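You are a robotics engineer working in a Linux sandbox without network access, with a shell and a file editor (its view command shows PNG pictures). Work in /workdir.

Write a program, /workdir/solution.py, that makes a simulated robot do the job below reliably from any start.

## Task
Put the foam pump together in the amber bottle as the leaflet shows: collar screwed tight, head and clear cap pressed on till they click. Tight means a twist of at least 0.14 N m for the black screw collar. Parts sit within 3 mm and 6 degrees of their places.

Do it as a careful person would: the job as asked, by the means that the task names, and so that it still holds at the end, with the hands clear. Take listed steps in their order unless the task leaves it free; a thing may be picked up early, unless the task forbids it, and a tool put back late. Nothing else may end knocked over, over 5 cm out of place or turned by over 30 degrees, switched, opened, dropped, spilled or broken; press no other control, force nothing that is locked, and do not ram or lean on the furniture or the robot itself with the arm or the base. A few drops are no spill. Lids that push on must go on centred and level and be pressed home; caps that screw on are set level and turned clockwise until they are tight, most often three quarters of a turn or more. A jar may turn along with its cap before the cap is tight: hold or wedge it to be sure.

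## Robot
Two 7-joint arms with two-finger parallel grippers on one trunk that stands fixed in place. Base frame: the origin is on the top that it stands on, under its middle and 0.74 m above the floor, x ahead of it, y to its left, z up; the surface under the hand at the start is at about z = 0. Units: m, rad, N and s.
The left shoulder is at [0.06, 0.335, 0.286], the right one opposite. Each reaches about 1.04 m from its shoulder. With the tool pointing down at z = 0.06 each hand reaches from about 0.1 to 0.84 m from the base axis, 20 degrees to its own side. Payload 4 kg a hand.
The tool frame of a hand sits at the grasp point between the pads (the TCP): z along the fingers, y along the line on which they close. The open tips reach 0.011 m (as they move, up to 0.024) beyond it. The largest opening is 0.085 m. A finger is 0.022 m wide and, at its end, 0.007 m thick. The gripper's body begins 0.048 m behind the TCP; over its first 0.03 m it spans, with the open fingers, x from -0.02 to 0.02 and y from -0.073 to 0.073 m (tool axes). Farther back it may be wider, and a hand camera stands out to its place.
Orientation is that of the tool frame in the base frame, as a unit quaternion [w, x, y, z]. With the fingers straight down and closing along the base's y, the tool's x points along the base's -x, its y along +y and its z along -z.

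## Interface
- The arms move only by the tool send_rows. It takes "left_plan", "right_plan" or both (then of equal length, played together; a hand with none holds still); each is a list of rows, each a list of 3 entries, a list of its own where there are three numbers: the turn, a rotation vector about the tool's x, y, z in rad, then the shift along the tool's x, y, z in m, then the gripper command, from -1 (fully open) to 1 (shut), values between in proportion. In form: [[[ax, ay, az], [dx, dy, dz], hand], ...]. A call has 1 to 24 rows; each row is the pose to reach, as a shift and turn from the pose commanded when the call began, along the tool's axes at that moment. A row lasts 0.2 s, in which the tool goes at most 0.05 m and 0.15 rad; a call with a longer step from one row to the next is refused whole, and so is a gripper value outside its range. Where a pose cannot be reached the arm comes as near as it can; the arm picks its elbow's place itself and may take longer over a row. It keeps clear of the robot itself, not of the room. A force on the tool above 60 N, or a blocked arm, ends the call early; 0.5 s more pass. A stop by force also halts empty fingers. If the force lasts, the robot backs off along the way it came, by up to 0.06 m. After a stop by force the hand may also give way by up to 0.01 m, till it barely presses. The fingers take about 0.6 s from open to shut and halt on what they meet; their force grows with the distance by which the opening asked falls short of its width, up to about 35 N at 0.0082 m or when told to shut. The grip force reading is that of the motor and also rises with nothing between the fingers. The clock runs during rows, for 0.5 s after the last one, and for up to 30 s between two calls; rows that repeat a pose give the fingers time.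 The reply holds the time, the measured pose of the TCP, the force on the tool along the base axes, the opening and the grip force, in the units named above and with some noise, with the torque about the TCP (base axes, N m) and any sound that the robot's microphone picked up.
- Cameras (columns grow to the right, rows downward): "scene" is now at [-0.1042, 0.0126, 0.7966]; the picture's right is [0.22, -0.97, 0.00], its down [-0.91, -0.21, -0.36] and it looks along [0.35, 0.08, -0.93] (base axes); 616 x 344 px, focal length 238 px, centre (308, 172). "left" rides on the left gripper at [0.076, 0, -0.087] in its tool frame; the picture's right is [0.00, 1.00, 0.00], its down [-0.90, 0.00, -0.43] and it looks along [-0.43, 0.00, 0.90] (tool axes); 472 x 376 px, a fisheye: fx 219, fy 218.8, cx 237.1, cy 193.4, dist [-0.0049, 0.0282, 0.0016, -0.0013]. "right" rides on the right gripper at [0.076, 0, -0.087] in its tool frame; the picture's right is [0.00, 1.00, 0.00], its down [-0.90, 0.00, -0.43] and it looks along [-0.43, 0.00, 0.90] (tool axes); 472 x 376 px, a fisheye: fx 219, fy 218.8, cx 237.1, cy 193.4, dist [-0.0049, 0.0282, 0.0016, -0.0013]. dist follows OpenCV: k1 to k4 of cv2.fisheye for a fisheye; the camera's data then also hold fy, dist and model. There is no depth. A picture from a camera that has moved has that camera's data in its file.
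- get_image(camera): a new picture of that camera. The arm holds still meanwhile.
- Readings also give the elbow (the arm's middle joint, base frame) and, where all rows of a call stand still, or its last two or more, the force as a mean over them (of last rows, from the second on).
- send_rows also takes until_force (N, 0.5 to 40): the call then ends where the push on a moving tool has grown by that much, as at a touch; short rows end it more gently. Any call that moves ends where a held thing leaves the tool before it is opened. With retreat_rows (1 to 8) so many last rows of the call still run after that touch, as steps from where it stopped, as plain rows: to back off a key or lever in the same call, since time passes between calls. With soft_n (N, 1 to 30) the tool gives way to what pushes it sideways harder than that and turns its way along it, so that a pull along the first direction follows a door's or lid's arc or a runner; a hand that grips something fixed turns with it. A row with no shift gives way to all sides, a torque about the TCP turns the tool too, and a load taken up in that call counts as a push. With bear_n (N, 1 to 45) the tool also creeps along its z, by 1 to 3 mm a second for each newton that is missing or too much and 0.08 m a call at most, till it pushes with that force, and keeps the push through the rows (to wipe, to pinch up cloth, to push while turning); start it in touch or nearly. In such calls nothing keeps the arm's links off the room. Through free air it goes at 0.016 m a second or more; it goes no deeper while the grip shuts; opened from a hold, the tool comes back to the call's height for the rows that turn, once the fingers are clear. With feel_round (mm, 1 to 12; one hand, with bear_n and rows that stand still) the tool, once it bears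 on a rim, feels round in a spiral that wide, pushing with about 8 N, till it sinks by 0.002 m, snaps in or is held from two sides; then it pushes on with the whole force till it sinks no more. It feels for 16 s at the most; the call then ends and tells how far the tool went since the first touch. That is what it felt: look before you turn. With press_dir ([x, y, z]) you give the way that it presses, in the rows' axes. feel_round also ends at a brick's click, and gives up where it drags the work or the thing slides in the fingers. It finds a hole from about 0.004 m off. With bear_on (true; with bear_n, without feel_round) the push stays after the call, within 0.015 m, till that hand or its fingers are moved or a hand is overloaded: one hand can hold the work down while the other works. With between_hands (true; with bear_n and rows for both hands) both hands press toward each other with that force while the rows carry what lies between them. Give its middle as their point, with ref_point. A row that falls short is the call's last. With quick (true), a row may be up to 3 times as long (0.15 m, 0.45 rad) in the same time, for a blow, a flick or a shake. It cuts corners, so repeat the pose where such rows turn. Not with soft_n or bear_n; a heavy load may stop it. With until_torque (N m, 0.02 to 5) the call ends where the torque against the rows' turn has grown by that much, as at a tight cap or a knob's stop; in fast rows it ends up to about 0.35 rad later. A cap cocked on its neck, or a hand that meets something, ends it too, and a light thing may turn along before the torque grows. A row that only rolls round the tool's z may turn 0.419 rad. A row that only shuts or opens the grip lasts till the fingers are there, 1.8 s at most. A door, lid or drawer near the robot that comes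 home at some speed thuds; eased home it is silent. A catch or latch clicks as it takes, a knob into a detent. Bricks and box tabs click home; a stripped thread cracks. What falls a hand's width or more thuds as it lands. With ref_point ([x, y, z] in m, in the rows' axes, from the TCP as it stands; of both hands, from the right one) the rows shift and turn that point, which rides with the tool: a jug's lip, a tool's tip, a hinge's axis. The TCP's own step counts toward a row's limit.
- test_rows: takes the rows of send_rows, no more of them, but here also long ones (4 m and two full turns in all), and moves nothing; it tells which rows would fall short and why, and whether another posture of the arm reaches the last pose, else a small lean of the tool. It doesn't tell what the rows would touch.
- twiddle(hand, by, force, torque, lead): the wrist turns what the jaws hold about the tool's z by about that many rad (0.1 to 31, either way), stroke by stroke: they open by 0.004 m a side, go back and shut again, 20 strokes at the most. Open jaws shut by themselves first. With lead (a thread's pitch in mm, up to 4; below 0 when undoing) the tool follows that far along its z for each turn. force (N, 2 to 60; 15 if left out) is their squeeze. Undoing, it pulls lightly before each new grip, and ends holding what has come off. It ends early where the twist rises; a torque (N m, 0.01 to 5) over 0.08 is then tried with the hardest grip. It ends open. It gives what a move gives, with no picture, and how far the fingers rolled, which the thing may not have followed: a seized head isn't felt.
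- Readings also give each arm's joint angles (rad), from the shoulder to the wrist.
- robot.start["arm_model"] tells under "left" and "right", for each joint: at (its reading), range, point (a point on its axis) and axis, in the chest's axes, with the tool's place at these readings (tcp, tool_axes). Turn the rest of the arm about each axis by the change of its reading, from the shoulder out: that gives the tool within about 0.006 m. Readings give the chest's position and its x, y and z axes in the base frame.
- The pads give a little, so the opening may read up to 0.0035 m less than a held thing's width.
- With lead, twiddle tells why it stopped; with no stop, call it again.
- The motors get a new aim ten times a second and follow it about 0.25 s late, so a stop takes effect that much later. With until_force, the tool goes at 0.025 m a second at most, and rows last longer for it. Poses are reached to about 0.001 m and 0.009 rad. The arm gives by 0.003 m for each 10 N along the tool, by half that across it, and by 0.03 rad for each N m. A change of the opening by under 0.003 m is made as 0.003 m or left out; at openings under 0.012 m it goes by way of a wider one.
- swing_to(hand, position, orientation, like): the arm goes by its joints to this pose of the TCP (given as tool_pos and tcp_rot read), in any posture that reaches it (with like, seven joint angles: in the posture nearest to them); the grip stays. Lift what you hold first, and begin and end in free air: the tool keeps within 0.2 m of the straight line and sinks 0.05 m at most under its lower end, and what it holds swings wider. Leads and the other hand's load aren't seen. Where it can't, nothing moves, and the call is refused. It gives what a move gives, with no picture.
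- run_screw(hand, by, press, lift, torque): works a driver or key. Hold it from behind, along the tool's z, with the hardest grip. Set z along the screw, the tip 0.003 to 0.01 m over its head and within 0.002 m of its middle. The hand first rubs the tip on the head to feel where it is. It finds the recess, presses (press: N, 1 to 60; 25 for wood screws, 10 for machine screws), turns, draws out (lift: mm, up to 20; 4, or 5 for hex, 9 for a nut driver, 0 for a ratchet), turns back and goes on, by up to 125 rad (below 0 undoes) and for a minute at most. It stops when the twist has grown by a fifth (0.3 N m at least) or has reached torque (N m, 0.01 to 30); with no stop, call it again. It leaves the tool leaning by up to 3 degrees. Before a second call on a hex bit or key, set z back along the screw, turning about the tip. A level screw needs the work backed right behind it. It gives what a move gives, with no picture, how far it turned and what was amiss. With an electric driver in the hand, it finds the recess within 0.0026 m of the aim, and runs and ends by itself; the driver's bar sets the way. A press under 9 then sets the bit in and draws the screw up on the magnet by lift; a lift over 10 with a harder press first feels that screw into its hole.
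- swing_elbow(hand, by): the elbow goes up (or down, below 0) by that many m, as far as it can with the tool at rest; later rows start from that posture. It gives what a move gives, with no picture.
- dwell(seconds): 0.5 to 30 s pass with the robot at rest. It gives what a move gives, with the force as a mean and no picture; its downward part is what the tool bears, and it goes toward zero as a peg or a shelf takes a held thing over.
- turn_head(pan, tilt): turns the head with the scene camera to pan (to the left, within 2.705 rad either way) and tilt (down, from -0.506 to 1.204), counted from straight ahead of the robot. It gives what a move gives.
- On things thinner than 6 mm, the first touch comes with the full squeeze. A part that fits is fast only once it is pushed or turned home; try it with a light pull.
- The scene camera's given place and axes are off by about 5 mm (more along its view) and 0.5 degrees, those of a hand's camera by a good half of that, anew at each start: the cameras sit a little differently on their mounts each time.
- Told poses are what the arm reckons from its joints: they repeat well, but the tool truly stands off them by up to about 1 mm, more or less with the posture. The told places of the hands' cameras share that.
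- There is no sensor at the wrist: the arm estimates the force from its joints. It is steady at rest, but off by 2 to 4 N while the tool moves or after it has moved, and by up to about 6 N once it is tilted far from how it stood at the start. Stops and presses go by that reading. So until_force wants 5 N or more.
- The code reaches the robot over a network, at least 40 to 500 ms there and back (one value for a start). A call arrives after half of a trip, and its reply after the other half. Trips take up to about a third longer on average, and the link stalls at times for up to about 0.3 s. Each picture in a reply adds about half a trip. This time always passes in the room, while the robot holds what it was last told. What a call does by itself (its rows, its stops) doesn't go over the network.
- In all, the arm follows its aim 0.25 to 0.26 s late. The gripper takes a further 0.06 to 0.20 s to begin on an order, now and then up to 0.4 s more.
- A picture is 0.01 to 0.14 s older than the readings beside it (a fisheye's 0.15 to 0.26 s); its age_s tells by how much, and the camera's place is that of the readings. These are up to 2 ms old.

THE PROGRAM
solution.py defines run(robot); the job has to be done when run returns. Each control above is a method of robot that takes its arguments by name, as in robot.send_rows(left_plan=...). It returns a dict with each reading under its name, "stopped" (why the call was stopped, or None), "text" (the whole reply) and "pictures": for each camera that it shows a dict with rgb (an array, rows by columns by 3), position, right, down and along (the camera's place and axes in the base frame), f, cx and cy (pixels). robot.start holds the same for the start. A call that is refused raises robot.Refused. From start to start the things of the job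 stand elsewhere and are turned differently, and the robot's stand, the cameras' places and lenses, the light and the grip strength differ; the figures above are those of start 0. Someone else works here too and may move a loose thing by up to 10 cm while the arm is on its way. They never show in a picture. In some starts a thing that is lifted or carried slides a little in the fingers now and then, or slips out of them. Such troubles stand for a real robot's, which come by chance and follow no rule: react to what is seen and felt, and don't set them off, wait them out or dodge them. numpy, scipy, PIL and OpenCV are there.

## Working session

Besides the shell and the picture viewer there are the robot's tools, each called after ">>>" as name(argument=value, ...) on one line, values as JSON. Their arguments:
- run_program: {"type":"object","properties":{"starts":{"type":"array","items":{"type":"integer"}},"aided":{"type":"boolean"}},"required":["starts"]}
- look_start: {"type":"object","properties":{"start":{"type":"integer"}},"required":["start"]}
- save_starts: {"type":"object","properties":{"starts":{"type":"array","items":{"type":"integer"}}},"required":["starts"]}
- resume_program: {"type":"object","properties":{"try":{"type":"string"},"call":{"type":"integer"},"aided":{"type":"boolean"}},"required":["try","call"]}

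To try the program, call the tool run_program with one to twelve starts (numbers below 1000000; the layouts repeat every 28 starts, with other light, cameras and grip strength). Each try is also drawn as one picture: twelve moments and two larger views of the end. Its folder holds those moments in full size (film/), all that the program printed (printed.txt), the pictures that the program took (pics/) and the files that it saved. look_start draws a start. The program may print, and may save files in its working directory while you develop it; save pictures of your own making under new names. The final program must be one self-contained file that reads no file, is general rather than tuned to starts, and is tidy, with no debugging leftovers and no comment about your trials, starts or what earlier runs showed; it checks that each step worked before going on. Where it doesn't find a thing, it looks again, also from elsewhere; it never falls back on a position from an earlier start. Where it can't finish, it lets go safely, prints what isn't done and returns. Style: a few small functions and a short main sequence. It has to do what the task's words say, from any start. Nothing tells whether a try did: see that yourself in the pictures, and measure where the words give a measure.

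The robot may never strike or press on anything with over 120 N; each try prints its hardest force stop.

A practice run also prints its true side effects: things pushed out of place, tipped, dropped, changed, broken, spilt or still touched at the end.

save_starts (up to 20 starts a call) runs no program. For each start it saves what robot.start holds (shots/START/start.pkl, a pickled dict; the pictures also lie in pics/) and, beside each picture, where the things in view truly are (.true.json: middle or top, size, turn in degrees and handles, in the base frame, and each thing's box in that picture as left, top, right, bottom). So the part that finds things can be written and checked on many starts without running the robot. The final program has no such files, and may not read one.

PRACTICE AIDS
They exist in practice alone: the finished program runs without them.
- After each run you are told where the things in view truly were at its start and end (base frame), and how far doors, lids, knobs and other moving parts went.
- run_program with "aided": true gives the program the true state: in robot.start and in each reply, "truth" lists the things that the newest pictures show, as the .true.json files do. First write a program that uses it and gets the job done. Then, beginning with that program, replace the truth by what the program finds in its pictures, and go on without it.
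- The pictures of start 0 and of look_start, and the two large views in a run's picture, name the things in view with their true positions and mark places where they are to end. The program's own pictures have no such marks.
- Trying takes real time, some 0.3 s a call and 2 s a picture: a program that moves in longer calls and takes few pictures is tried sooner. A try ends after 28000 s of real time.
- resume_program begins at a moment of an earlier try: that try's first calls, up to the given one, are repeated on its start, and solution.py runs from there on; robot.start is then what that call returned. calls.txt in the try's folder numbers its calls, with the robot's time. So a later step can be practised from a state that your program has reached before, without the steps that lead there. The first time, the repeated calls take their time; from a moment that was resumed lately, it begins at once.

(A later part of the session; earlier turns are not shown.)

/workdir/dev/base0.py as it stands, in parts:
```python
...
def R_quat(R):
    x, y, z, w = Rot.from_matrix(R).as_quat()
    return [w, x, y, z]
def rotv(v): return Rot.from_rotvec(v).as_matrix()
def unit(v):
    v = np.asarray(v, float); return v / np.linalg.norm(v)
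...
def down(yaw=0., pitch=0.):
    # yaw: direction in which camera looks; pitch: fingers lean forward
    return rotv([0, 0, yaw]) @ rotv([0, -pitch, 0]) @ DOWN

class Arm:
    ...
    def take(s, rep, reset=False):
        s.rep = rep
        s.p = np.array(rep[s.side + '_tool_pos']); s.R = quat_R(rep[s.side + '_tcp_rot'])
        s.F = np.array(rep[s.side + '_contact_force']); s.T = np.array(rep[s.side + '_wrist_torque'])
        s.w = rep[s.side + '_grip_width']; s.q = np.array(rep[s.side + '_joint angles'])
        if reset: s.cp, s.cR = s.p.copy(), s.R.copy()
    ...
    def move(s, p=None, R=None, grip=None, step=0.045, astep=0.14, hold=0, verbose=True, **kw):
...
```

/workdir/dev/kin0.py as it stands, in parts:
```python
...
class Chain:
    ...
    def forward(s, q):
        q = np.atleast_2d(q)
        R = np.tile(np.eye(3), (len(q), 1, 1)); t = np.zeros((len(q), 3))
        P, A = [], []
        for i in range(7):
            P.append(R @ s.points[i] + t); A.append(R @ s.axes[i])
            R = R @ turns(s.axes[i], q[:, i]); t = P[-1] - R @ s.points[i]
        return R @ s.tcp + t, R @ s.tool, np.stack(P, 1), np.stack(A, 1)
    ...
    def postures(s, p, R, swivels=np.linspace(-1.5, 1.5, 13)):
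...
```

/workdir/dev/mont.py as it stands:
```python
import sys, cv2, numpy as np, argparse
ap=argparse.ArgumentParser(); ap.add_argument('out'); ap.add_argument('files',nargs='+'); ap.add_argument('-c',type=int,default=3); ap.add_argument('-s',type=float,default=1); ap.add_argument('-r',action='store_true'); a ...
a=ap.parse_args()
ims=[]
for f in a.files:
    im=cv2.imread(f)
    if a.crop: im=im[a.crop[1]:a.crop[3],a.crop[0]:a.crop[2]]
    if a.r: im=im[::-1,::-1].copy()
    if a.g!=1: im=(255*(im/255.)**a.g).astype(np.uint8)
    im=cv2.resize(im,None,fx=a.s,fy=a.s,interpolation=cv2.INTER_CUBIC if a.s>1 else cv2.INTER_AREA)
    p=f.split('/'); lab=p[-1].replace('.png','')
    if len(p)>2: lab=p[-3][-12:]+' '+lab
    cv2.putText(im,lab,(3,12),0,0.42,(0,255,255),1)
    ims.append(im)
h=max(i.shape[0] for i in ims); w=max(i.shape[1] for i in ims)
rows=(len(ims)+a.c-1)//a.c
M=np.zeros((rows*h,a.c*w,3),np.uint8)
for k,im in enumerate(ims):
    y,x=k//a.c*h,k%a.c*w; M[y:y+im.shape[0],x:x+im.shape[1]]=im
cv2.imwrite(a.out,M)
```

```bash
cd /workdir; cat > dev/util0.py <<'EOF'

CAM_P = np.array([0.076, 0, -0.087]); CAM_R = np.array([[0, 1, 0], [-0.9026, 0, -0.4305], [-0.4305, 0, 0.9026]]).T
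def look_pose(cam, target, roll=0.):
    a = unit(np.subtract(target, cam)); r = unit(np.cross(a, [0, 0, 1.])); d = np.cross(a, r)
    C = np.stack([r, d, a], 1) @ rotv([0, 0, roll])
    R = Rot.from_matrix(C @ CAM_R.T).as_matrix()
    return np.asarray(cam) - R @ CAM_P, R
def swing(arm, p, R, sw=np.linspace(-1.2, 1.2, 13)):
    if not hasattr(arm, 'chain'): arm.chain = Chain(arm.r.start, arm.side)
    qs = arm.chain.postures(np.asarray(p, float), R, sw)
    if not len(qs): print('no IK', p); return False
    q = qs[np.argmin(((qs - arm.q) ** 2).sum(1))]
    try:
        rep = arm.r.swing_to(hand=arm.side, position=list(map(float, p)), orientation=R_quat(R), like=q.tolist())
    except arm.r.Refused as e:
        print('refused', e, np.round(q, 2)); return False
    arm.take(rep, True)
    print('swing', arm.side, np.round(p, 4), '->', arm.p, 'q', np.round(q, 2), arm.q, rep['t'], rep['stopped'])
    return True
def look(arm, cam, target, rolls=(0, np.pi, np.pi / 2, -np.pi / 2)):
    for r in rolls:
        if swing(arm, *look_pose(cam, target, r)): return arm.pic()
EOF
cat dev/base0.py dev/kin0.py dev/util0.py > solution.py; cat >> solution.py <<'EOF'

def run(robot):
    L = Arm(robot, 'left'); Rr = Arm(robot, 'right')
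    L.move([0.38, 0.1, 0.40], down(0))
    look(Rr, [0.38, -0.15, 0.46], [0.38, 0.1, 0.46], (np.pi, np.pi/2, -np.pi/2, 0))
    L.move(R=down(np.pi/2)); Rr.pic()
    L.move(grip=0, hold=3); Rr.pic()
    L.move(grip=0.95, hold=3); Rr.pic()
    L.move([0.38, 0.25, 0.40], down(0), grip=-1)
    swing(Rr, [0.35, -0.2, 0.3], down(0))
    look(Rr, [0.22, -0.12, 0.35], [0.0, 0, 0.15], (np.pi, np.pi/2, -np.pi/2, 0))
    look(Rr, [0.14, -0.14, 0.42], [0.0, 0, 0.25], (np.pi, np.pi/2, -np.pi/2, 0))
    for pan, tilt in ((0, 1.2), (0, 0.7), (-0.8, 1.0), (0.8, 1.0)):
        rep = robot.turn_head(pan=pan, tilt=tilt)
        print(rep['text'][-200:], list(rep['pictures']))
        pic = robot.get_image(camera='scene')['pictures']['scene']; print(pic['position'], pic['along'])
        Rr.pic()
EOF
```

```text
(no output)
```

>>> run_program(starts=[0], aided=true)

```text
start 0: the program ran to its end; ended at 53 s after 27 calls; force stops 0; side effects: none; picture: runs/005_start0/film.png
truly, at the start (base frame, m): amber bottle middle [0.168, 0.183, 0.057], turned -71.0 degrees; neck seal middle [0.112, 0.015, 0.026], turned -90.0 degrees; pump barrel middle [0.208, -0.236, 0.016], turned -108.0 degrees; pump spring middle [0.112, -0.055, 0.035], turned -90.0 degrees; teal piston middle [0.208, 0.049, 0.035], turned 17.0 degrees; yellow gauze insert middle [0.112, -0.125, 0.031], turned -90.0 degrees; black screw collar middle [0.192, -0.055, 0.028], turned -90.0 degrees; white pump head middle [0.114, -0.261, 0.015], turned -71.0 degrees; clear dust cap middle [0.192, -0.125, 0.036], turned -90.0 degrees; leaflet middle [0.405, 0.17, 0.133], turned -99.0 degrees
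truly, at the end (base frame, m): amber bottle middle [0.168, 0.183, 0.057], turned -71.0 degrees; neck seal middle [0.112, 0.015, 0.026], turned -90.0 degrees; pump barrel middle [0.208, -0.236, 0.016], turned -108.0 degrees; pump spring middle [0.112, -0.055, 0.035], turned -90.0 degrees; teal piston middle [0.208, 0.049, 0.035], turned 17.0 degrees; yellow gauze insert middle [0.112, -0.125, 0.031], turned -90.0 degrees; black screw collar middle [0.192, -0.055, 0.028], turned -90.0 degrees; white pump head middle [0.114, -0.261, 0.015], turned -71.0 degrees; clear dust cap middle [0.192, -0.125, 0.036], turned -90.0 degrees; leaflet middle [0.405, 0.17, 0.133], turned -99.0 degrees; pump drying board middle [0.152, -0.09, 0.047], turned -90.0 degrees
 [ 0.087  0.258 -0.731  1.328  0.175  1.616  2.347] t 1.4 None []
swing right [ 0.38   -0.0388  0.4911] -> [ 0.3799 -0.0384  0.4915] q [-1.09  0.2  -1.32  1.77  2.17 -1.23  1.68] [-1.089  0.183 -1.292  1.772  2.145 -1.244  1.698] 10.7 None
left move [0.38 0.1  0.4 ] -> [0.3801 0.1001 0.4005] F [ 1.1  0.3 -0.6] T [-0.01 -0.02 -0.11] w 0.0851 q [ 0.265  0.22  -0.466  1.333  0.098  1.607  0.855] t 14.9 None []
left move [0.38 0.1  0.4 ] -> [0.3802 0.1002 0.4002] F [ 0.8  0.1 -1. ] T [-0.01 -0.03 -0.11] w 0.0429 q [ 0.265  0.222 -0.468  1.333  0.098  1.609  0.857] t 17.7 None []
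left move [0.38 0.1  0.4 ] -> [0.3801 0.1002 0.4002] F [ 0.8  0.1 -1. ] T [-0.03 -0.04 -0.11] w 0.0015 q [ 0.265  0.222 -0.468  1.333  0.098  1.609  0.857] t 20.5 None []
left move [0.38 0.25 0.4 ] -> [0.3807 0.2502 0.4002] F [ 0.5 -0.7 -1.1] T [ 0.19 -0.06 -0.06] w 0.0847 q [-0.182  0.052 -0.447  1.511  0.021  1.578  2.882] t 24.5 None []
swing right [ 0.35 -0.2   0.3 ] -> [ 0.3497 -0.1998  0.3002] q [-1.62 -0.65 -1.27  1.81  2.53 -1.55  0.44] [-1.604 -0.628 -1.274  1.815  2.545 -1.536  0.412] 29.3 None
swing right [ 0.1266 -0.0691  0.305 ] -> [ 0.1263 -0.0689  0.3043] q [-0.91  0.1  -1.78  1.99  2.78 -1.28  1.9 ] [-0.834  0.138 -1.745  1.995  2.815 -1.257  1.836] 34.6 None
swing right [ 0.066  -0.066   0.3712] -> [ 0.0658 -0.0664  0.3711] q [-1.14  0.35 -2.48  1.94  2.99 -1.25  1.05] [-1.08   0.356 -2.447  1.943  3.019 -1.248  1.014] 38.9 None
1.943, 3.018, -1.248, 1.016]
right_elbow: [0.1131, -0.4641, 0.6821]
chest position: [-0.0001, -0.0, 0.2858]
chest axes: [[1.0, 0.0, 0.0], [0.0, 1.0, 0.0], [0.0, 0.0, 1.0]]
head pan, tilt: [0.0, 1.201] []
[-1.028e-01 -1.000e-04  7.966e-01] [ 3.624e-01 -3.000e-04 -9.320e-01]
1.943, 3.018, -1.248, 1.016]
right_elbow: [0.1131, -0.4641, 0.6821]
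chest position: [-0.0001, -0.0, 0.2858]
chest axes: [[1.0, 0.0, 0.0], [0.0, 1.0, 0.0], [0.0, 0.0, 1.0]]
head pan, tilt: [0.0, 0.698] []
[-7.230e-02 -1.000e-04  8.338e-01] [ 7.658e-01 -6.000e-04 -6.431e-01]
.943, 3.018, -1.248, 1.016]
right_elbow: [0.1131, -0.4641, 0.6821]
chest position: [-0.0001, -0.0, 0.2858]
chest axes: [[1.0, 0.0, 0.0], [0.0, 1.0, 0.0], [0.0, 0.0, 1.0]]
head pan, tilt: [-0.801, 1.0] []
[-0.1101 -0.0514  0.8096] [ 0.3763 -0.3879 -0.8414]
1.943, 3.018, -1.248, 1.016]
right_elbow: [0.1131, -0.4641, 0.6821]
chest position: [-0.0001, -0.0, 0.2858]
chest axes: [[1.0, 0.0, 0.0], [0.0, 1.0, 0.0], [0.0, 0.0, 1.0]]
head pan, tilt: [0.798, 1.0] []
[-0.11    0.0513  0.8096] [ 0.3773  0.3871 -0.8413]
```

```bash
cd /workdir/runs/005_start0/pics; ls *.png | tr '\n' ' '; F=$(ls *_right.png | sed -n '2,7p'); python3 /workdir/dev/mont.py /workdir/pics/a.png $F -c 3 -s 1.3;  python3 /workdir/dev/mont.py /workdir/pics/b.png $(ls *_scene.png | sed -n '2,5p') -c 2 -s 1.2
```

```text
000_left.png 000_right.png 000_scene.png 004_right.png 006_right.png 009_right.png 011_right.png 017_right.png 019_right.png 022_scene.png 023_right.png 025_scene.png 026_right.png 028_scene.png 029_right.png 031_scene.png 032_right.png 
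```

View /workdir/pics/a.png

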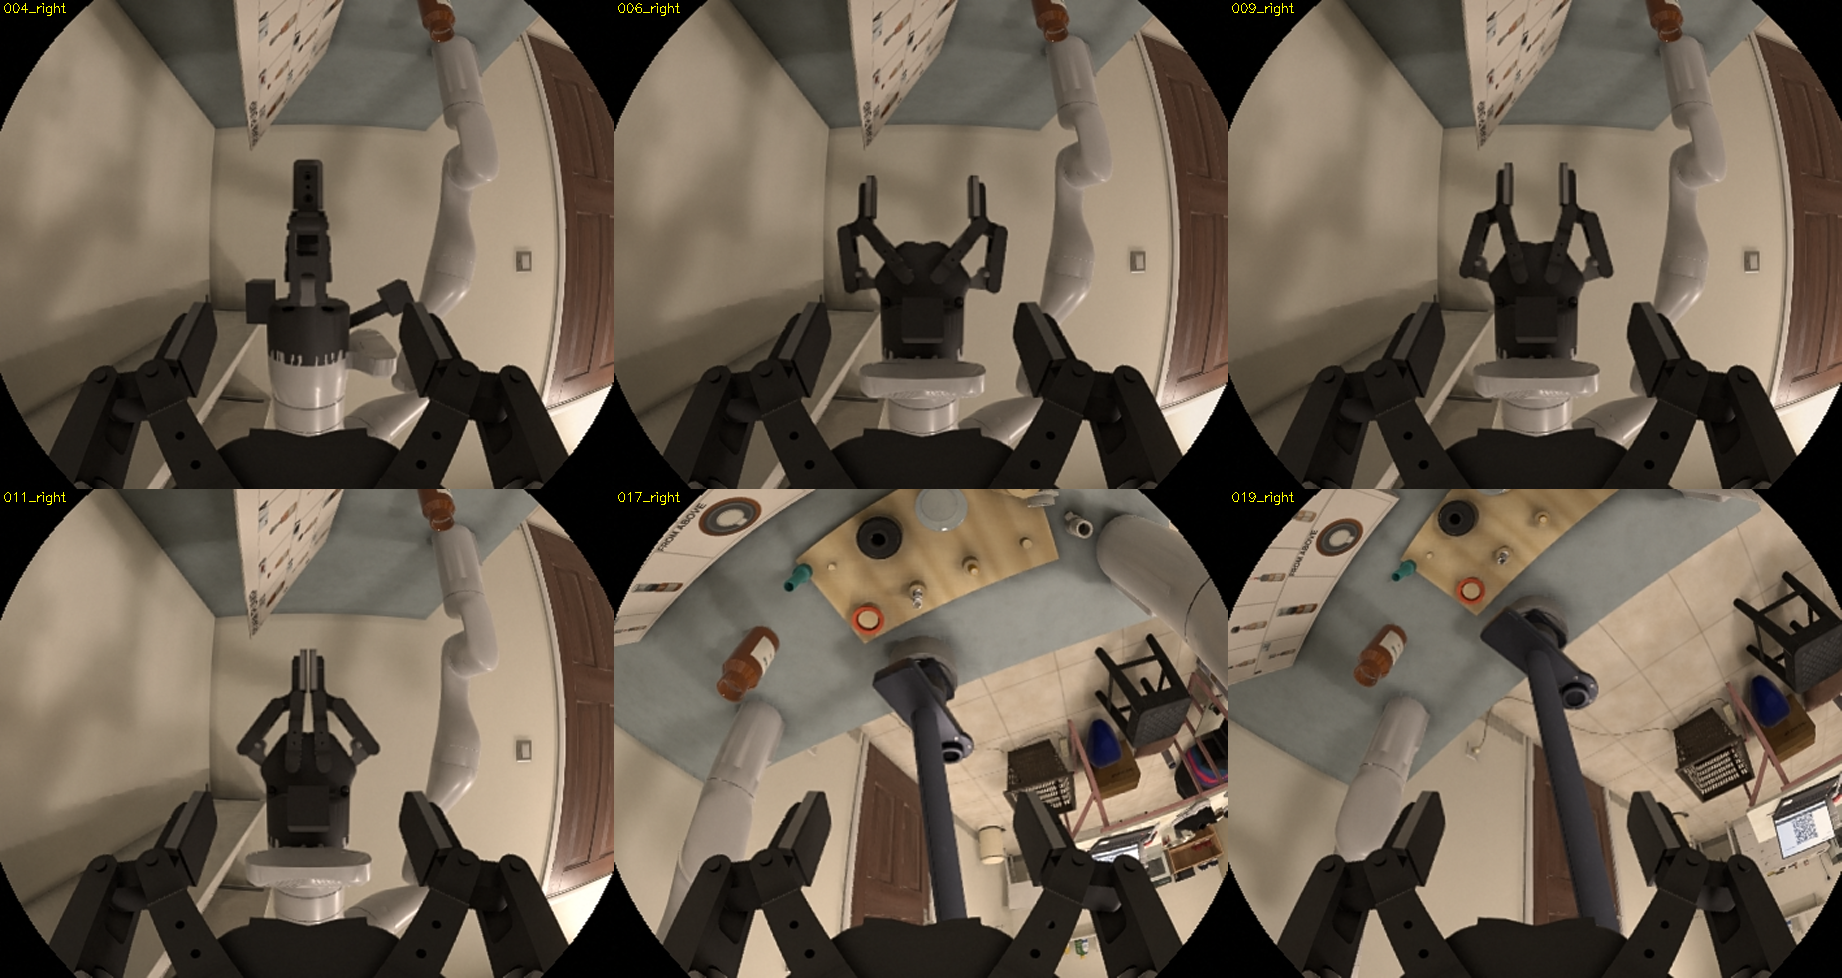

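View /workdir/pics/b.png

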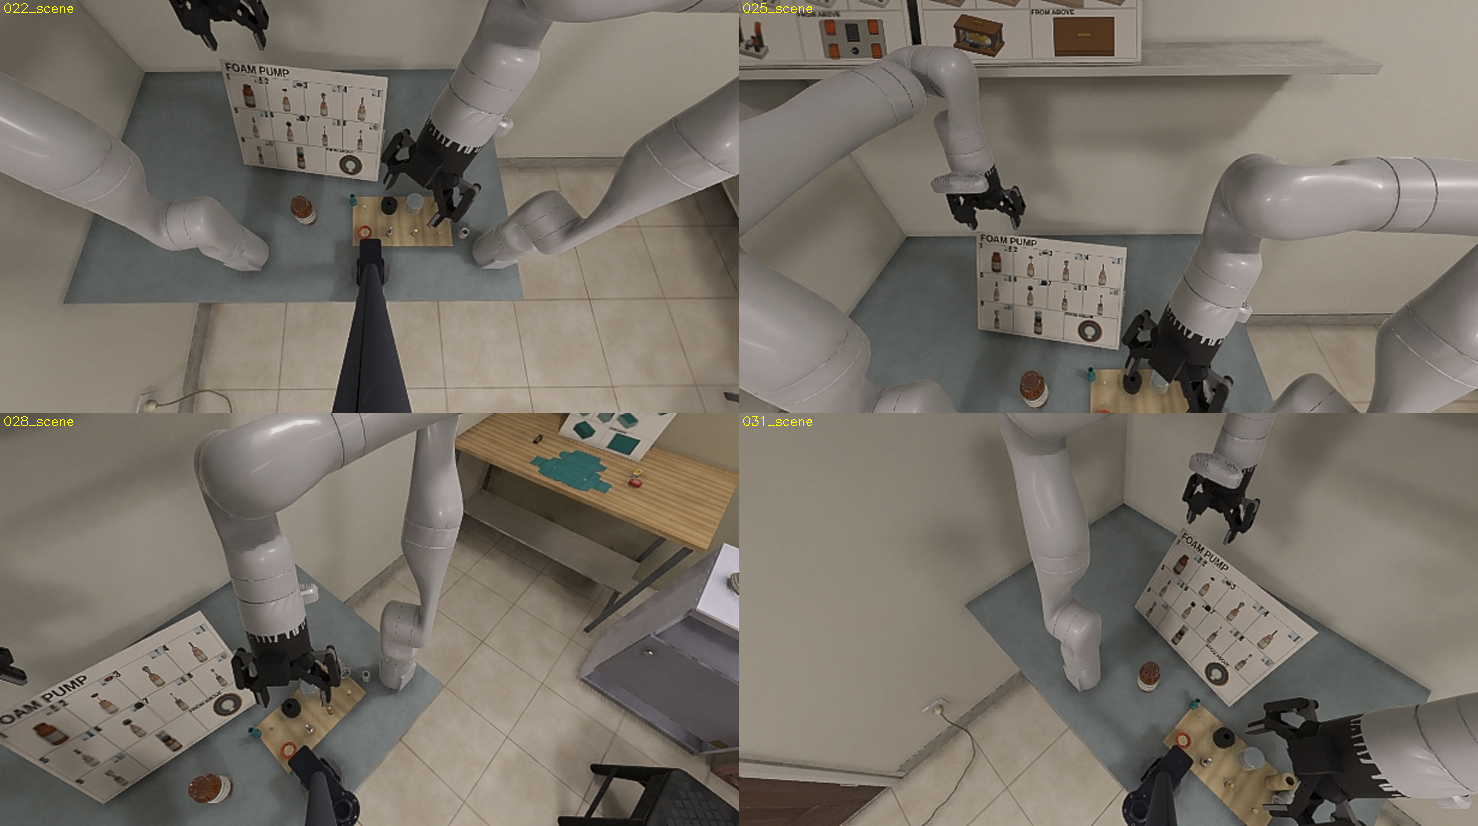

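```bash
cd /workdir; cat > dev/cam.py <<'EOF'
import numpy as np, cv2, json
class Cam:
    def __init__(s, d, rgb=None):
        s.d=d; s.p=np.array(d['position'],float); R=np.array([d['right'],d['down'],d['along']],float)
        u,_,v=np.linalg.svd(R); s.R=u@v
        s.f=np.array([d['f'],d.get('fy',d['f'])]); s.c=np.array([d['cx'],d['cy']]); s.k=d.get('dist'); s.rgb=rgb
    def proj(s,P):
        X=(np.asarray(P,float)-s.p)@s.R.T
        if s.k is None: return X[...,:2]/X[...,2:]*s.f+s.c
        r=np.linalg.norm(X[...,:2],axis=-1)+1e-12; th=np.arctan2(r,X[...,2]); t2=th*th; k=s.k
        td=th*(1+t2*(k[0]+t2*(k[1]+t2*(k[2]+t2*k[3]))))
        return X[...,:2]*(td/r)[...,None]*s.f+s.c
    def ray(s,uv):
        x=(np.asarray(uv,float)-s.c)/s.f
        if s.k is None: d=np.concatenate([x,np.ones_like(x[...,:1])],-1)
        else:
            td=np.linalg.norm(x,axis=-1)+1e-12; th=td.copy(); k=s.k
            for _ in range(8):
                t2=th*th; th=td/(1+t2*(k[0]+t2*(k[1]+t2*(k[2]+t2*k[3]))))
            d=np.concatenate([x*(np.sin(th)/td)[...,None],np.cos(th)[...,None]],-1)
        d=d@s.R; return d/np.linalg.norm(d,axis=-1,keepdims=True)
    def hit(s,uv,z=0):
        d=s.ray(uv); return s.p+d*((z-s.p[2])/d[...,2])[...,None]
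def load(path):
    path=path.replace('.png','')
    return Cam(json.load(open(path+'.json')), cv2.imread(path+'.png')[:,:,::-1].copy())
def tri(cams,uvs):
    A=np.zeros((3,3));b=np.zeros(3)
    for c,uv in zip(cams,uvs):
        d=c.ray(uv);M=np.eye(3)-np.outer(d,d);A+=M;b+=M@c.p
    return np.linalg.solve(A,b)
def rect(c,o,eu,ev,ur,vr,res,grid=0.01,gamma=1,lab=2):
    """image on the plane o+u*eu+v*ev, v upward"""
    us=np.arange(ur[0],ur[1],res); vs=np.arange(vr[1],vr[0],-res)
    P=np.asarray(o)+us[None,:,None]*np.asarray(eu)+vs[:,None,None]*np.asarray(ev)
    uv=c.proj(P).astype(np.float32)
    im=cv2.remap(c.rgb[:,:,::-1],uv[...,0],uv[...,1],cv2.INTER_CUBIC)
    im=(255*(im/255.)**gamma).astype(np.uint8)
    if grid:
        ov=im.copy()
        for k in range(int(np.ceil(ur[0]/grid)),int(ur[1]/grid)+1):
            x=int(round((k*grid-ur[0])/res)); cv2.line(ov,(x,0),(x,len(vs)),(0,255,0) if k%lab==0 else (0,140,0),1)
            if k%lab==0: cv2.putText(im,'%g'%round(k*grid*1000),(x+1,11),0,0.38,(0,0,255),1); cv2.putText(ov,'%g'%round(k*grid*1000),(x+1,11),0,0.38,(0,0,255),1)
        for k in range(int(np.ceil(vr[0]/grid)),int(vr[1]/grid)+1):
            y=int(round((vr[1]-k*grid)/res)); cv2.line(ov,(0,y),(len(us),y),(0,255,0) if k%lab==0 else (0,140,0),1)
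            if k%lab==0: cv2.putText(im,'%g'%round(k*grid*1000),(1,y-1),0,0.38,(0,0,255),1); cv2.putText(ov,'%g'%round(k*grid*1000),(1,y-1),0,0.38,(0,0,255),1)
        im=cv2.addWeighted(im,0.7,ov,0.3,0)
    return im
EOF
cat > dev/t.py <<'EOF'
import sys; sys.path.insert(0,'dev')
from cam import *
np.set_printoptions(precision=3,suppress=True)
D='runs/005_start0/pics/'
ims=[rect(load(D+f),[0.38,0.1,0.4],[1,0,0],[0,0,1],(-0.11,0.1),(-0.035,0.25),0.0005,gamma=0.5) for f in ('004_right','006_right','009_right','011_right')]
cv2.imwrite('pics/a.png',np.hstack(ims))
c=load(D+'022_scene')
for uv in [(65,303),(145,72),(483,72),(523,299)]: print(c.hit(np.array(uv)/1.2))
c1=load(D+'017_right');c2=load(D+'019_right');
ims=[rect(c1,[0,0,0],[1,0,0],[0,0,1],(-0.2,0.15),(-0.02,0.5),0.001,gamma=0.5,grid=0.02),rect(c2,[0,0,0],[1,0,0],[0,0,1],(-0.2,0.15),(-0.02,0.5),0.001,gamma=0.5,grid=0.02)]
c3=load('runs/004_start0/pics/044_right');c4=load('runs/004_start0/pics/047_right');c5=load('runs/004_start0/pics/042_right')
print(tri([c3,c4,c5],[((1583-944)/2,180/2),(410/2,(905-752)/2),(832/2,205/2)]), tri([c3,c4,c5],[((1693-944)/2,175/2),(535/2,(905-752)/2),(905/2,212/2)]))
cv2.imwrite('pics/b.png',np.hstack(ims))
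c=load('shots/5/pics/000_scene')
for uv in [(187,144),(324,145),(357,340),(100,290)]: print(c.hit(np.array(uv)))
EOF
python3 dev/t.py
```

```text
[-0.066  0.805  0.   ]
[0.735 0.821 0.   ]
[ 0.734 -0.416  0.   ]
[-0.057 -0.407  0.   ]
[ 0.071 -0.027  0.092] [0.071 0.025 0.104]
[ 0.946 -0.191  0.   ]
[ 0.419 -0.704  0.   ]
[-0.205 -0.162  0.   ]
[0.49 0.34 0.  ]
```

View /workdir/pics/a.png

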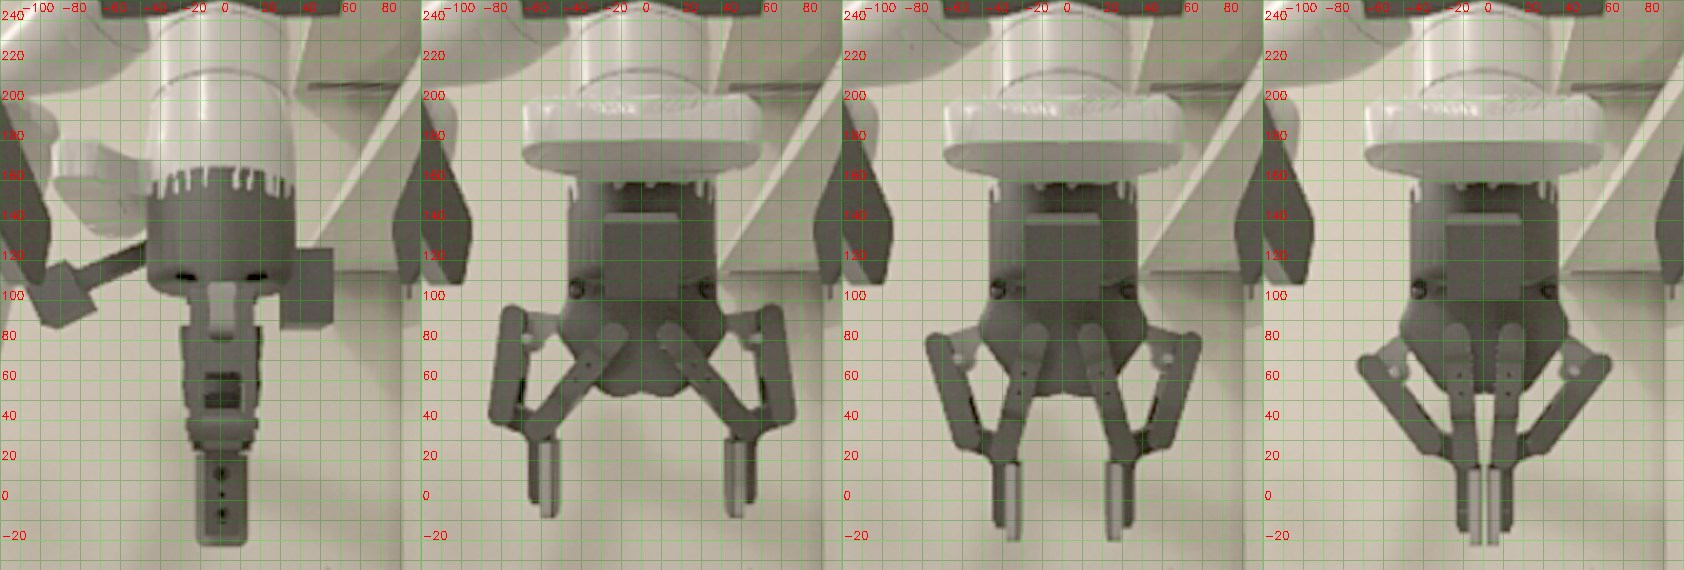

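View /workdir/pics/b.png

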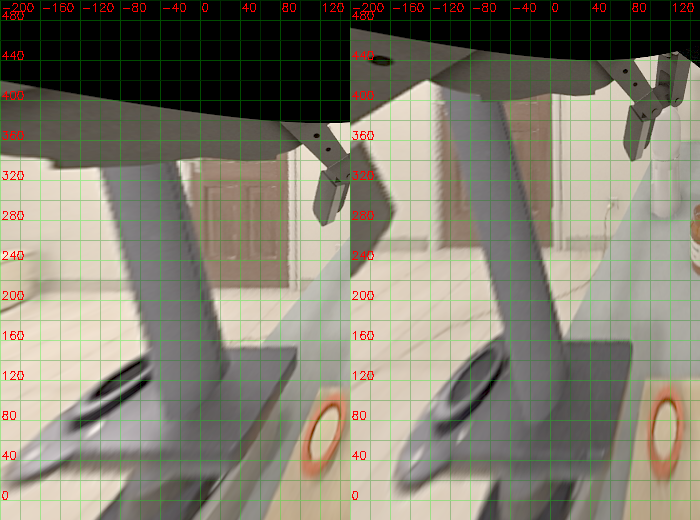

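```bash
cd /workdir
cat > dev/t.py <<'EOF'
import sys; sys.path.insert(0,'dev')
from cam import *
np.set_printoptions(precision=3,suppress=True)
c=load('runs/005_start0/pics/025_scene')
d=c.ray([(1327-739)/1.2,42/1.2]); P=c.p+d*(0.735-c.p[0])/d[0]; print(P, c.hit([(1381-739)/1.2,66/1.2],P[2]))
for s in range(28):
    o=[]
    for side in ('left','right','scene'):
        im=cv2.imread(f'shots/{s}/pics/000_{side}.png').astype(np.float32); g=im.mean(2)
        sl=(slice(225,376),slice(60,410)) if side!='scene' else (slice(0,344),slice(0,616))
        a=cv2.GaussianBlur(g,(0,0),0.6)[sl];b=cv2.GaussianBlur(g,(0,0),2.0)[sl]
        ga=np.percentile(np.hypot(*np.gradient(a)),99.5);gb=np.percentile(np.hypot(*np.gradient(b)),99.5)
        noise=np.median(np.abs(g-cv2.GaussianBlur(g,(0,0),1.5))[sl])*1.48
        o.append('%s sharp %.2f noise %.1f mean %s'%(side,ga/gb,noise,im[60:220,100:370].mean((0,1))[::-1].round()))
    print(s,' | '.join(o))
EOF
python3 dev/t.py
```

```text
[ 0.735 -0.544  0.69 ] [ 0.512 -0.515  0.69 ]
0 left sharp 1.88 noise 2.4 mean [167. 153. 140.] | right sharp 2.34 noise 0.9 mean [124. 118. 105.] | scene sharp 2.38 noise 1.0 mean [107. 104.  98.]
1 left sharp 2.30 noise 1.0 mean [133. 135. 134.] | right sharp 2.09 noise 1.0 mean [112. 121. 126.] | scene sharp 2.11 noise 1.4 mean [98. 97. 94.]
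2 left sharp 2.30 noise 2.0 mean [168. 162. 158.] | right sharp 1.98 noise 0.9 mean [117. 115. 111.] | scene sharp 2.37 noise 1.2 mean [115. 110. 104.]
3 left sharp 2.02 noise 2.3 mean [138. 139. 136.] | right sharp 2.21 noise 1.5 mean [117. 131. 136.] | scene sharp 2.67 noise 1.3 mean [118. 123. 119.]
4 left sharp 2.20 noise 2.0 mean [114. 111. 106.] | right sharp 1.82 noise 1.2 mean [140. 147. 148.] | scene sharp 2.55 noise 1.7 mean [108. 104.  97.]
5 left sharp 2.17 noise 1.6 mean [112. 108.  99.] | right sharp 2.11 noise 1.7 mean [128. 126. 116.] | scene sharp 2.60 noise 1.4 mean [121. 113. 103.]
6 left sharp 2.19 noise 2.6 mean [155. 160. 160.] | right sharp 1.85 noise 1.3 mean [ 93. 108. 114.] | scene sharp 2.72 noise 1.2 mean [95. 97. 94.]
7 left sharp 1.69 noise 2.3 mean [145. 140. 128.] | right sharp 1.96 noise 1.5 mean [134. 141. 138.] | scene sharp 2.14 noise 2.2 mean [119. 120. 116.]
8 left sharp 2.47 noise 1.4 mean [131. 134. 132.] | right sharp 2.07 noise 2.5 mean [141. 145. 136.] | scene sharp 2.39 noise 2.2 mean [118. 115. 112.]
9 left sharp 2.07 noise 1.4 mean [101. 109. 109.] | right sharp 1.72 noise 1.0 mean [157. 152. 144.] | scene sharp 2.78 noise 3.0 mean [123. 121. 116.]
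10 left sharp 2.19 noise 1.4 mean [117. 122. 124.] | right sharp 1.97 noise 1.8 mean [185. 186. 183.] | scene sharp 2.37 noise 1.9 mean [143. 139. 133.]
11 left sharp 2.05 noise 1.2 mean [174. 168. 156.] | right sharp 1.91 noise 1.2 mean [172. 174. 161.] | scene sharp 2.84 noise 1.5 mean [142. 134. 119.]
12 left sharp 1.71 noise 1.3 mean [143. 151. 151.] | right sharp 2.06 noise 1.2 mean [201. 207. 211.] | scene sharp 2.56 noise 2.4 mean [154. 151. 147.]
13 left sharp 2.47 noise 1.2 mean [187. 179. 172.] | right sharp 1.93 noise 1.2 mean [109. 115. 118.] | scene sharp 2.62 noise 1.6 mean [116. 122. 123.]
14 left sharp 2.17 noise 2.6 mean [187. 186. 187.] | right sharp 2.25 noise 2.3 mean [130. 138. 141.] | scene sharp 2.46 noise 1.5 mean [114. 111. 113.]
15 left sharp 1.76 noise 1.7 mean [119. 118. 109.] | right sharp 2.04 noise 1.6 mean [176. 173. 159.] | scene sharp 2.55 noise 1.3 mean [121. 118. 109.]
16 left sharp 2.18 noise 2.2 mean [127. 132. 136.] | right sharp 2.09 noise 2.0 mean [110. 115. 117.] | scene sharp 2.59 noise 1.5 mean [ 96. 100. 100.]
17 left sharp 2.20 noise 1.8 mean [154. 150. 134.] | right sharp 2.06 noise 1.1 mean [133. 140. 134.] | scene sharp 2.16 noise 1.6 mean [110. 108. 102.]
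18 left sharp 2.28 noise 1.2 mean [178. 189. 200.] | right sharp 1.95 noise 1.1 mean [129. 139. 149.] | scene sharp 2.61 noise 1.8 mean [139. 145. 152.]
19 left sharp 2.19 noise 1.0 mean [168. 163. 161.] | right sharp 2.33 noise 1.3 mean [128. 127. 127.] | scene sharp 2.35 noise 1.5 mean [126. 116. 106.]
20 left sharp 2.24 noise 1.1 mean [180. 181. 176.] | right sharp 1.92 noise 2.2 mean [155. 164. 165.] | scene sharp 2.36 noise 1.5 mean [135. 143. 144.]
21 left sharp 2.06 noise 2.2 mean [130. 131. 125.] | right sharp 2.22 noise 0.9 mean [106. 108. 102.] | scene sharp 2.56 noise 2.2 mean [117. 113. 104.]
22 left sharp 2.21 noise 1.0 mean [135. 130. 129.] | right sharp 2.07 noise 1.8 mean [126. 126. 123.] | scene sharp 2.09 noise 1.2 mean [118. 118. 117.]
23 left sharp 1.76 noise 1.3 mean [178. 167. 155.] | right sharp 2.10 noise 2.6 mean [125. 129. 125.] | scene sharp 2.41 noise 1.2 mean [137. 132. 126.]
24 left sharp 2.13 noise 1.4 mean [202. 194. 190.] | right sharp 2.14 noise 1.5 mean [134. 141. 147.] | scene sharp 2.32 noise 1.2 mean [121. 122. 123.]
25 left sharp 2.16 noise 1.8 mean [201. 198. 189.] | right sharp 2.34 noise 1.7 mean [157. 153. 146.] | scene sharp 2.41 noise 1.9 mean [135. 130. 122.]
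26 left sharp 2.43 noise 1.5 mean [149. 151. 147.] | right sharp 2.10 noise 0.9 mean [127. 131. 127.] | scene sharp 2.75 noise 1.3 mean [113. 117. 113.]
27 left sharp 2.16 noise 2.2 mean [216. 213. 210.] | right sharp 2.22 noise 1.2 mean [160. 166. 167.] | scene sharp 2.15 noise 0.9 mean [125. 132. 137.]
```

```bash
cd /workdir; cat dev/base0.py dev/kin0.py dev/util0.py > dev/t.py; cat >> dev/t.py <<'EOF'
np.set_printoptions(precision=2,suppress=True,linewidth=150)
st=pickle.load(open('shots/24/start.pkl','rb'))
c=Chain(st,'left')
for pitch in (90,80,70,60):
  for yaw in (-150,-135,-120,-105,-90,-75,-60):
    for flip in (0,1):
        R=down(np.radians(yaw),np.radians(pitch))@rotv([0,0,np.pi*flip])
        q=c.postures(np.array([0.199,0.166,0.07]),R,np.linspace(-2,2,21))
        print(pitch,yaw,flip,len(q), q[0] if len(q) else '', R[:,0] if yaw==-90 else '')
EOF
python3 dev/t.py | awk '$4>0'
```

```text
90 -150 0 45 [-0.78  2.09 -1.38  1.79  0.55  1.54 -1.52] 
90 -150 1 45 [-0.78  2.09 -1.38  1.79  0.55  1.54  1.63] 
90 -135 0 44 [-1.02  2.12 -1.31  1.92  0.59  1.37 -1.54] 
90 -135 1 44 [-1.02  2.12 -1.31  1.92  0.59  1.37  1.6 ] 
90 -120 0 43 [-1.29  2.15 -1.22  2.07  0.67  1.21 -1.58] 
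90 -120 1 43 [-1.28  2.15 -1.22  2.07  0.67  1.21  1.56] 
90 -105 0 44 [-1.5   2.06 -1.02  2.21  0.65  0.95 -1.45] 
90 -105 1 44 [-1.5   2.06 -1.02  2.21  0.65  0.95  1.69] 
90 -90 0 50 [-1.83  2.11 -0.89  2.34  0.82  0.85 -1.54] [-0.  0. -1.]
90 -90 1 50 [-1.83  2.11 -0.89  2.34  0.82  0.85  1.6 ] [ 0. -0.  1.]
90 -75 0 46 [-2.15  2.09 -0.67  2.45  0.94  0.72 -1.5 ] 
90 -75 1 46 [-2.15  2.09 -0.67  2.45  0.94  0.72  1.64] 
80 -150 0 55 [-0.76  2.15 -1.59  1.88  0.73  1.6  -1.75] 
80 -150 1 55 [-0.76  2.15 -1.59  1.88  0.73  1.6   1.39] 
80 -135 0 45 [-0.99  2.04 -1.39  2.02  0.69  1.32 -1.67] 
80 -135 1 45 [-0.99  2.04 -1.39  2.02  0.69  1.32  1.47] 
80 -120 0 50 [-1.24  2.07 -1.32  2.17  0.78  1.15 -1.75] 
80 -120 1 49 [-1.24  2.07 -1.32  2.17  0.78  1.15  1.39] 
80 -105 0 50 [-1.51  2.12 -1.23  2.32  0.92  1.02 -1.85] 
80 -105 1 50 [-1.51  2.12 -1.23  2.32  0.92  1.02  1.29] 
80 -90 0 33 [-1.75  2.05 -1.02  2.47  1.03  0.78 -1.85] [-0.    0.17 -0.98]
80 -90 1 33 [-1.75  2.05 -1.02  2.47  1.03  0.78  1.29] [ 0.   -0.17  0.98]
70 -150 0 58 [-0.73  2.08 -1.67  1.98  0.81  1.56 -1.86] 
70 -150 1 58 [-0.73  2.08 -1.67  1.98  0.81  1.56  1.28] 
70 -135 0 56 [-0.95  2.11 -1.62  2.12  0.88  1.41 -1.96] 
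70 -135 1 56 [-0.95  2.11 -1.62  2.12  0.88  1.41  1.18] 
70 -120 0 56 [-1.18  2.14 -1.56  2.27  0.98  1.27 -2.08] 
70 -120 1 56 [-1.18  2.14 -1.56  2.27  0.98  1.27  1.06] 
70 -105 0 56 [-1.41  2.04 -1.36  2.43  1.07  0.98 -2.12] 
70 -105 1 56 [-1.41  2.04 -1.36  2.43  1.07  0.98  1.03] 
60 -150 0 62 [-0.68  2.01 -1.74  2.07  0.9   1.54 -1.99] 
60 -150 1 62 [-0.68  2.01 -1.74  2.07  0.9   1.54  1.15] 
60 -135 0 61 [-0.88  2.03 -1.71  2.21  0.97  1.39 -2.13] 
60 -135 1 61 [-0.88  2.03 -1.71  2.21  0.97  1.39  1.01] 
60 -120 0 58 [-1.07  2.06 -1.67  2.36  1.08  1.26 -2.29] 
60 -120 1 58 [-1.07  2.06 -1.67  2.36  1.08  1.26  0.85] 
```

```bash
cd /workdir; cat > dev/plan0.py <<'EOF'

UP = np.array([0., 0, 1])
def frame(axis, hint=(1., 0, 0)):
    z = unit(axis); y = np.cross(z, hint)
    y = unit(y if np.linalg.norm(y) > 1e-3 else np.cross(z, [0, 1., 0]))
    return np.stack([np.cross(y, z), y, z], 1)
def rod(a, b, r):
    a, b = np.asarray(a, float), np.asarray(b, float)
    return (a + b) / 2, frame(b - a), np.array([r, np.inf, np.linalg.norm(b - a) / 2])
def block(centre, R, size):
    return np.asarray(centre, float), R, np.asarray(size, float) / 2
def gaps(balls, solids):
    out = np.full(balls.shape[:-1], 1.0)
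    for centre, R, half in solids:
        d = np.abs((balls[..., :3] - centre) @ R)
        if np.isinf(half[1]): d[..., 0] = np.hypot(d[..., 0], d[..., 1])
        d -= half
        out = np.minimum(out, np.linalg.norm(np.maximum(d, 0), axis=-1) + np.minimum(d.max(-1), 0))
    return out - balls[..., 3]
def tip_reach(w):
    return np.sqrt(0.057 ** 2 - (w / 2 - 0.005) ** 2) - 0.0325
def hand_balls(w):
    t, h, k = tip_reach(w), w / 2, w / 0.085
    root, knuckle = np.array([h + 0.021, t - 0.052]), np.array([0.051 + 0.012 * k, -0.068 - 0.02 * k])
    finger = [(x, h + 0.0035, t - 0.0035, 0.0035) for x in (-0.008, 0, 0.008)]
    finger += [(x, h + 0.007, t - z, 0.007) for x in (-0.005, 0.005) for z in (0.012, 0.022, 0.032)]
    finger += [(x, h + 0.012, t - 0.045, 0.012) for x in (-0.006, 0.006)]
    finger += [(x, *(root + s * (knuckle - root)), 0.013) for x in (-0.007, 0.007) for s in (0, 0.5, 1)]
    finger += [(0, 0.017, -0.08, 0.031), (0.058, 0.026, -0.158, 0.027)]
    body = [(0, 0, -z, 0.041) for z in (0.12, 0.16, 0.2)] + [(0.082, 0, -0.103, 0.022), (-0.042, 0, -0.107, 0.025)]
    return np.vstack([finger, np.array(finger) * [1, -1, 1, 1], body])
def placed(balls, p, R):
    xyz = balls[:, :3] @ np.swapaxes(R, -1, -2) + p[..., None, :]
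    return np.concatenate([xyz, np.broadcast_to(balls[:, 3:], xyz.shape[:-1] + (1,))], -1)
def link_balls(p, P):
    links = [(P[:, 1], P[:, 3], np.linspace(0, 1, 7), 0.06), (P[:, 3], P[:, 5], np.linspace(0.17, 1, 6), 0.052), (P[:, 5], p, (0.12, 0.24), 0.046)]
    return np.stack([np.column_stack([a + s * (b - a), np.full(len(a), r)]) for a, b, steps, r in links for s in steps], 1)
def apart(a, b):
    return (np.linalg.norm(a[..., :, None, :3] - b[..., None, :, :3], axis=-1) - a[..., :, None, 3] - b[..., None, :, 3]).min((-1, -2))
TABLE = [block([0, 0, -0.5], np.eye(3), [4, 4, 1])]
TRUNK = [rod([0, 0, 0], [0, 0, 0.09], 0.052), block([-0.02, 0, 0.095], np.eye(3), [0.19, 0.058, 0.03]), rod([-0.02, 0, 0.1], [-0.16, 0, 0.85], 0.028)] + [rod([0.06, y, 0], [0.06, y, 0.24], 0.05) for y in (-0.33, 0.33)]

def clearance(arm, q, solids, hand, other):
    p, R, P, _ = arm.chain.forward(q)
    links, hands = link_balls(p, P), placed(hand, p, R)
    far = np.concatenate([links[:, 7:], hands], 1)
    room = np.minimum(gaps(links, solids + TABLE).min(1) - 0.015, gaps(hands, solids + TABLE).min(1))
    body = np.min([gaps(far, TRUNK).min(1), gaps(links[:, :7], TRUNK[:3]).min(1), apart(far[:, 4:], links[:, :3]), apart(np.concatenate([links, hands[:, hand[:, 3] > 0.01]], 1), other)], 0)
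    limits = np.minimum(q - arm.chain.lo, arm.chain.hi - q).min(-1)
    return np.where(limits > 0.02, np.minimum(room, body - 0.005), -1)
def arm_balls(arm):
    p, R, P, _ = arm.chain.forward(arm.q)
    hand = hand_balls(arm.w)
    return np.vstack([link_balls(p, P)[0], placed(hand, p, R)[0]])
def joint_line(a, b, step=0.06):
    return np.linspace(a, b, 2 + int(np.abs(b - a).max() / step))
def route(a, b, check, rng=np.random.default_rng(0)):
    need = min(0.02, 0.7 * check(np.array([a, b])).min())
    free = lambda u, v: check(joint_line(u, v, 0.3)).min() >= need and check(joint_line(u, v)).min() >= need
    if free(a, b): return [b]
    for spread in (0.2, 0.4, 0.6, 0.9):
        vias = a + rng.random((150, 1)) * (b - a) + spread * rng.standard_normal((150, 7))
        vias = vias[check(vias) > 0.04]
        for v in vias[np.argsort(np.linalg.norm(vias - a, axis=1) + np.linalg.norm(vias - b, axis=1))][:40]:
            if free(a, v) and free(v, b): return [v, b]
def swing_q(arm, q):
    line = arm.chain.forward(np.linspace(arm.q, q, 15))[0]
    if np.linalg.norm(line - np.linspace(line[0], line[-1], 15), axis=1).max() > 0.12 or line[:, 2].min() < min(line[0, 2], line[-1, 2]) - 0.03:
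        swing_q(arm, (arm.q + q) / 2); return swing_q(arm, q)
    p, R, _, _ = arm.chain.forward(q)
    rep = arm.r.swing_to(hand=arm.side, position=p[0].tolist(), orientation=R_quat(R[0]), like=q.tolist())
    arm.take(rep, True)
    print('swing', arm.side, np.round(p[0], 4), '->', arm.p, 'dq', np.abs(q - arm.q).max().round(2), arm.q, rep['t'], rep['stopped'])
def goto(arm, other, p, R, solids, extra=np.zeros((0, 4)), then=None):
    hand = np.vstack([hand_balls(arm.w), extra]); ob = arm_balls(other)
    check = lambda q: clearance(arm, q, solids, hand, ob)
    qs = arm.chain.postures(np.asarray(p, float), R, np.linspace(-1.8, 1.8, 19))
    if not len(qs): raise RuntimeError('no IK')
    c = check(qs)
    lim = np.minimum(qs - arm.chain.lo, arm.chain.hi - qs).min(-1)
    cost = np.linalg.norm(qs - arm.q, axis=1) + 40 * np.maximum(0, 0.04 - c) + 10 * np.maximum(0, 0.3 - lim)
    for i in np.argsort(cost)[:10]:
        if c[i] < 0.002: continue
        path = route(arm.q, qs[i], check)
        if path:
            for q in path: swing_q(arm, q)
            arm.move(p, R, verbose=False)
            return
    raise RuntimeError('no route %s' % c.max())
def truth_solids(truth, skip=()):
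    out = []
    for t in truth:
        c = np.array(t['centre']); Rz = rotv([0, 0, np.radians(t['yaw'])])
        if t['name'] in skip: continue
        if t['name'] == 'leaflet':
            Rl = Rz @ rotv([np.radians(-27), 0, 0])
            out.append(block(np.array([c[0], c[1], 0]) + Rz @ [0, -0.0965, 0] + Rl @ [0, 0.06, 0.149], Rl, [0.42, 0.12, 0.3]))
        elif t['name'] == 'pump drying board':
            out.append(block([c[0], c[1], 0.0045], Rz, [0.28, 0.15, 0.009]))
            b = np.array([c[0], c[1], 0]) + Rz @ [0.105, 0.04, 0]
            out.append(rod(b, b + [0, 0, 0.093], 0.018))
            out.append(block(c + Rz @ [0, 0.58 + 0.5, 0], Rz, [4, 1, 4]))
            out.append(block(c + Rz @ [0, 0.34 + 0.5, 0.95], Rz, [4, 1, 0.7]))
        else:
            r = t['size'][0] / 2 if t['tilt'] < 30 else t['size'][2] / 2
            out.append(rod([c[0], c[1], 0], [c[0], c[1], t['foot_top_z'][1]], r))
    return out
EOF
cat > dev/exp1.py <<'EOF'

def run(robot):
    L = Arm(robot, 'left'); A = Arm(robot, 'right')
    for a in (L, A): a.chain = Chain(robot.start, a.side)
    T = {t['name']: t for t in robot.start['truth']}
    print(list(T))
    sol = truth_solids(T.values())
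    b = np.array(T['amber bottle']['centre']); b[2] = 0
    Rl = down(np.radians(-100), np.pi / 2) @ rotv([0, 0, np.pi])
    goto(L, A, b + [0, 0, 0.075] - 0.05 * Rl[:, 2] + [0, 0, 0.1], Rl, sol)
    L.move(b + [0, 0, 0.075] - 0.05 * Rl[:, 2], Rl)
    L.move(b + [0, 0, 0.06], Rl, hold=1); L.pic()
    L.move(b + [0, 0, 0.04], Rl, hold=1); L.pic()
    L.move(b + [0, 0, 0.075], Rl, hold=1); L.pic()
    R = down(np.radians(90))
    goto(A, L, b + [0, 0, 0.2], R, sol); A.pic()
    A.move(b + [0, 0, 0.16], hold=1); A.pic()
    A.move(b + [0, -0.05, 0.16], hold=1); A.pic()
    A.move(b + [0, 0, 0.25])
    s = np.array(T['neck seal']['centre'])
    A.move([0.15, 0.015, 0.25], down(np.radians(120)))
    A.move([s[0], s[1], 0.1], down(np.radians(170)), grip=-0.3, hold=1); A.pic()
    A.move([s[0], s[1], 0.042], hold=1); A.pic()
    A.move(grip=0.1, hold=3); A.pic()
    A.move([s[0], s[1], 0.25]); A.pic()
    A.move(b + [0, 0, 0.25], R)
    for z in (0.19, 0.17, 0.15):
        A.move(b + [0, 0, z], hold=1); L.pic()
    A.pic()
EOF
cat dev/base0.py dev/kin0.py dev/util0.py dev/plan0.py dev/exp1.py > solution.py
```

```text
(no output)
```

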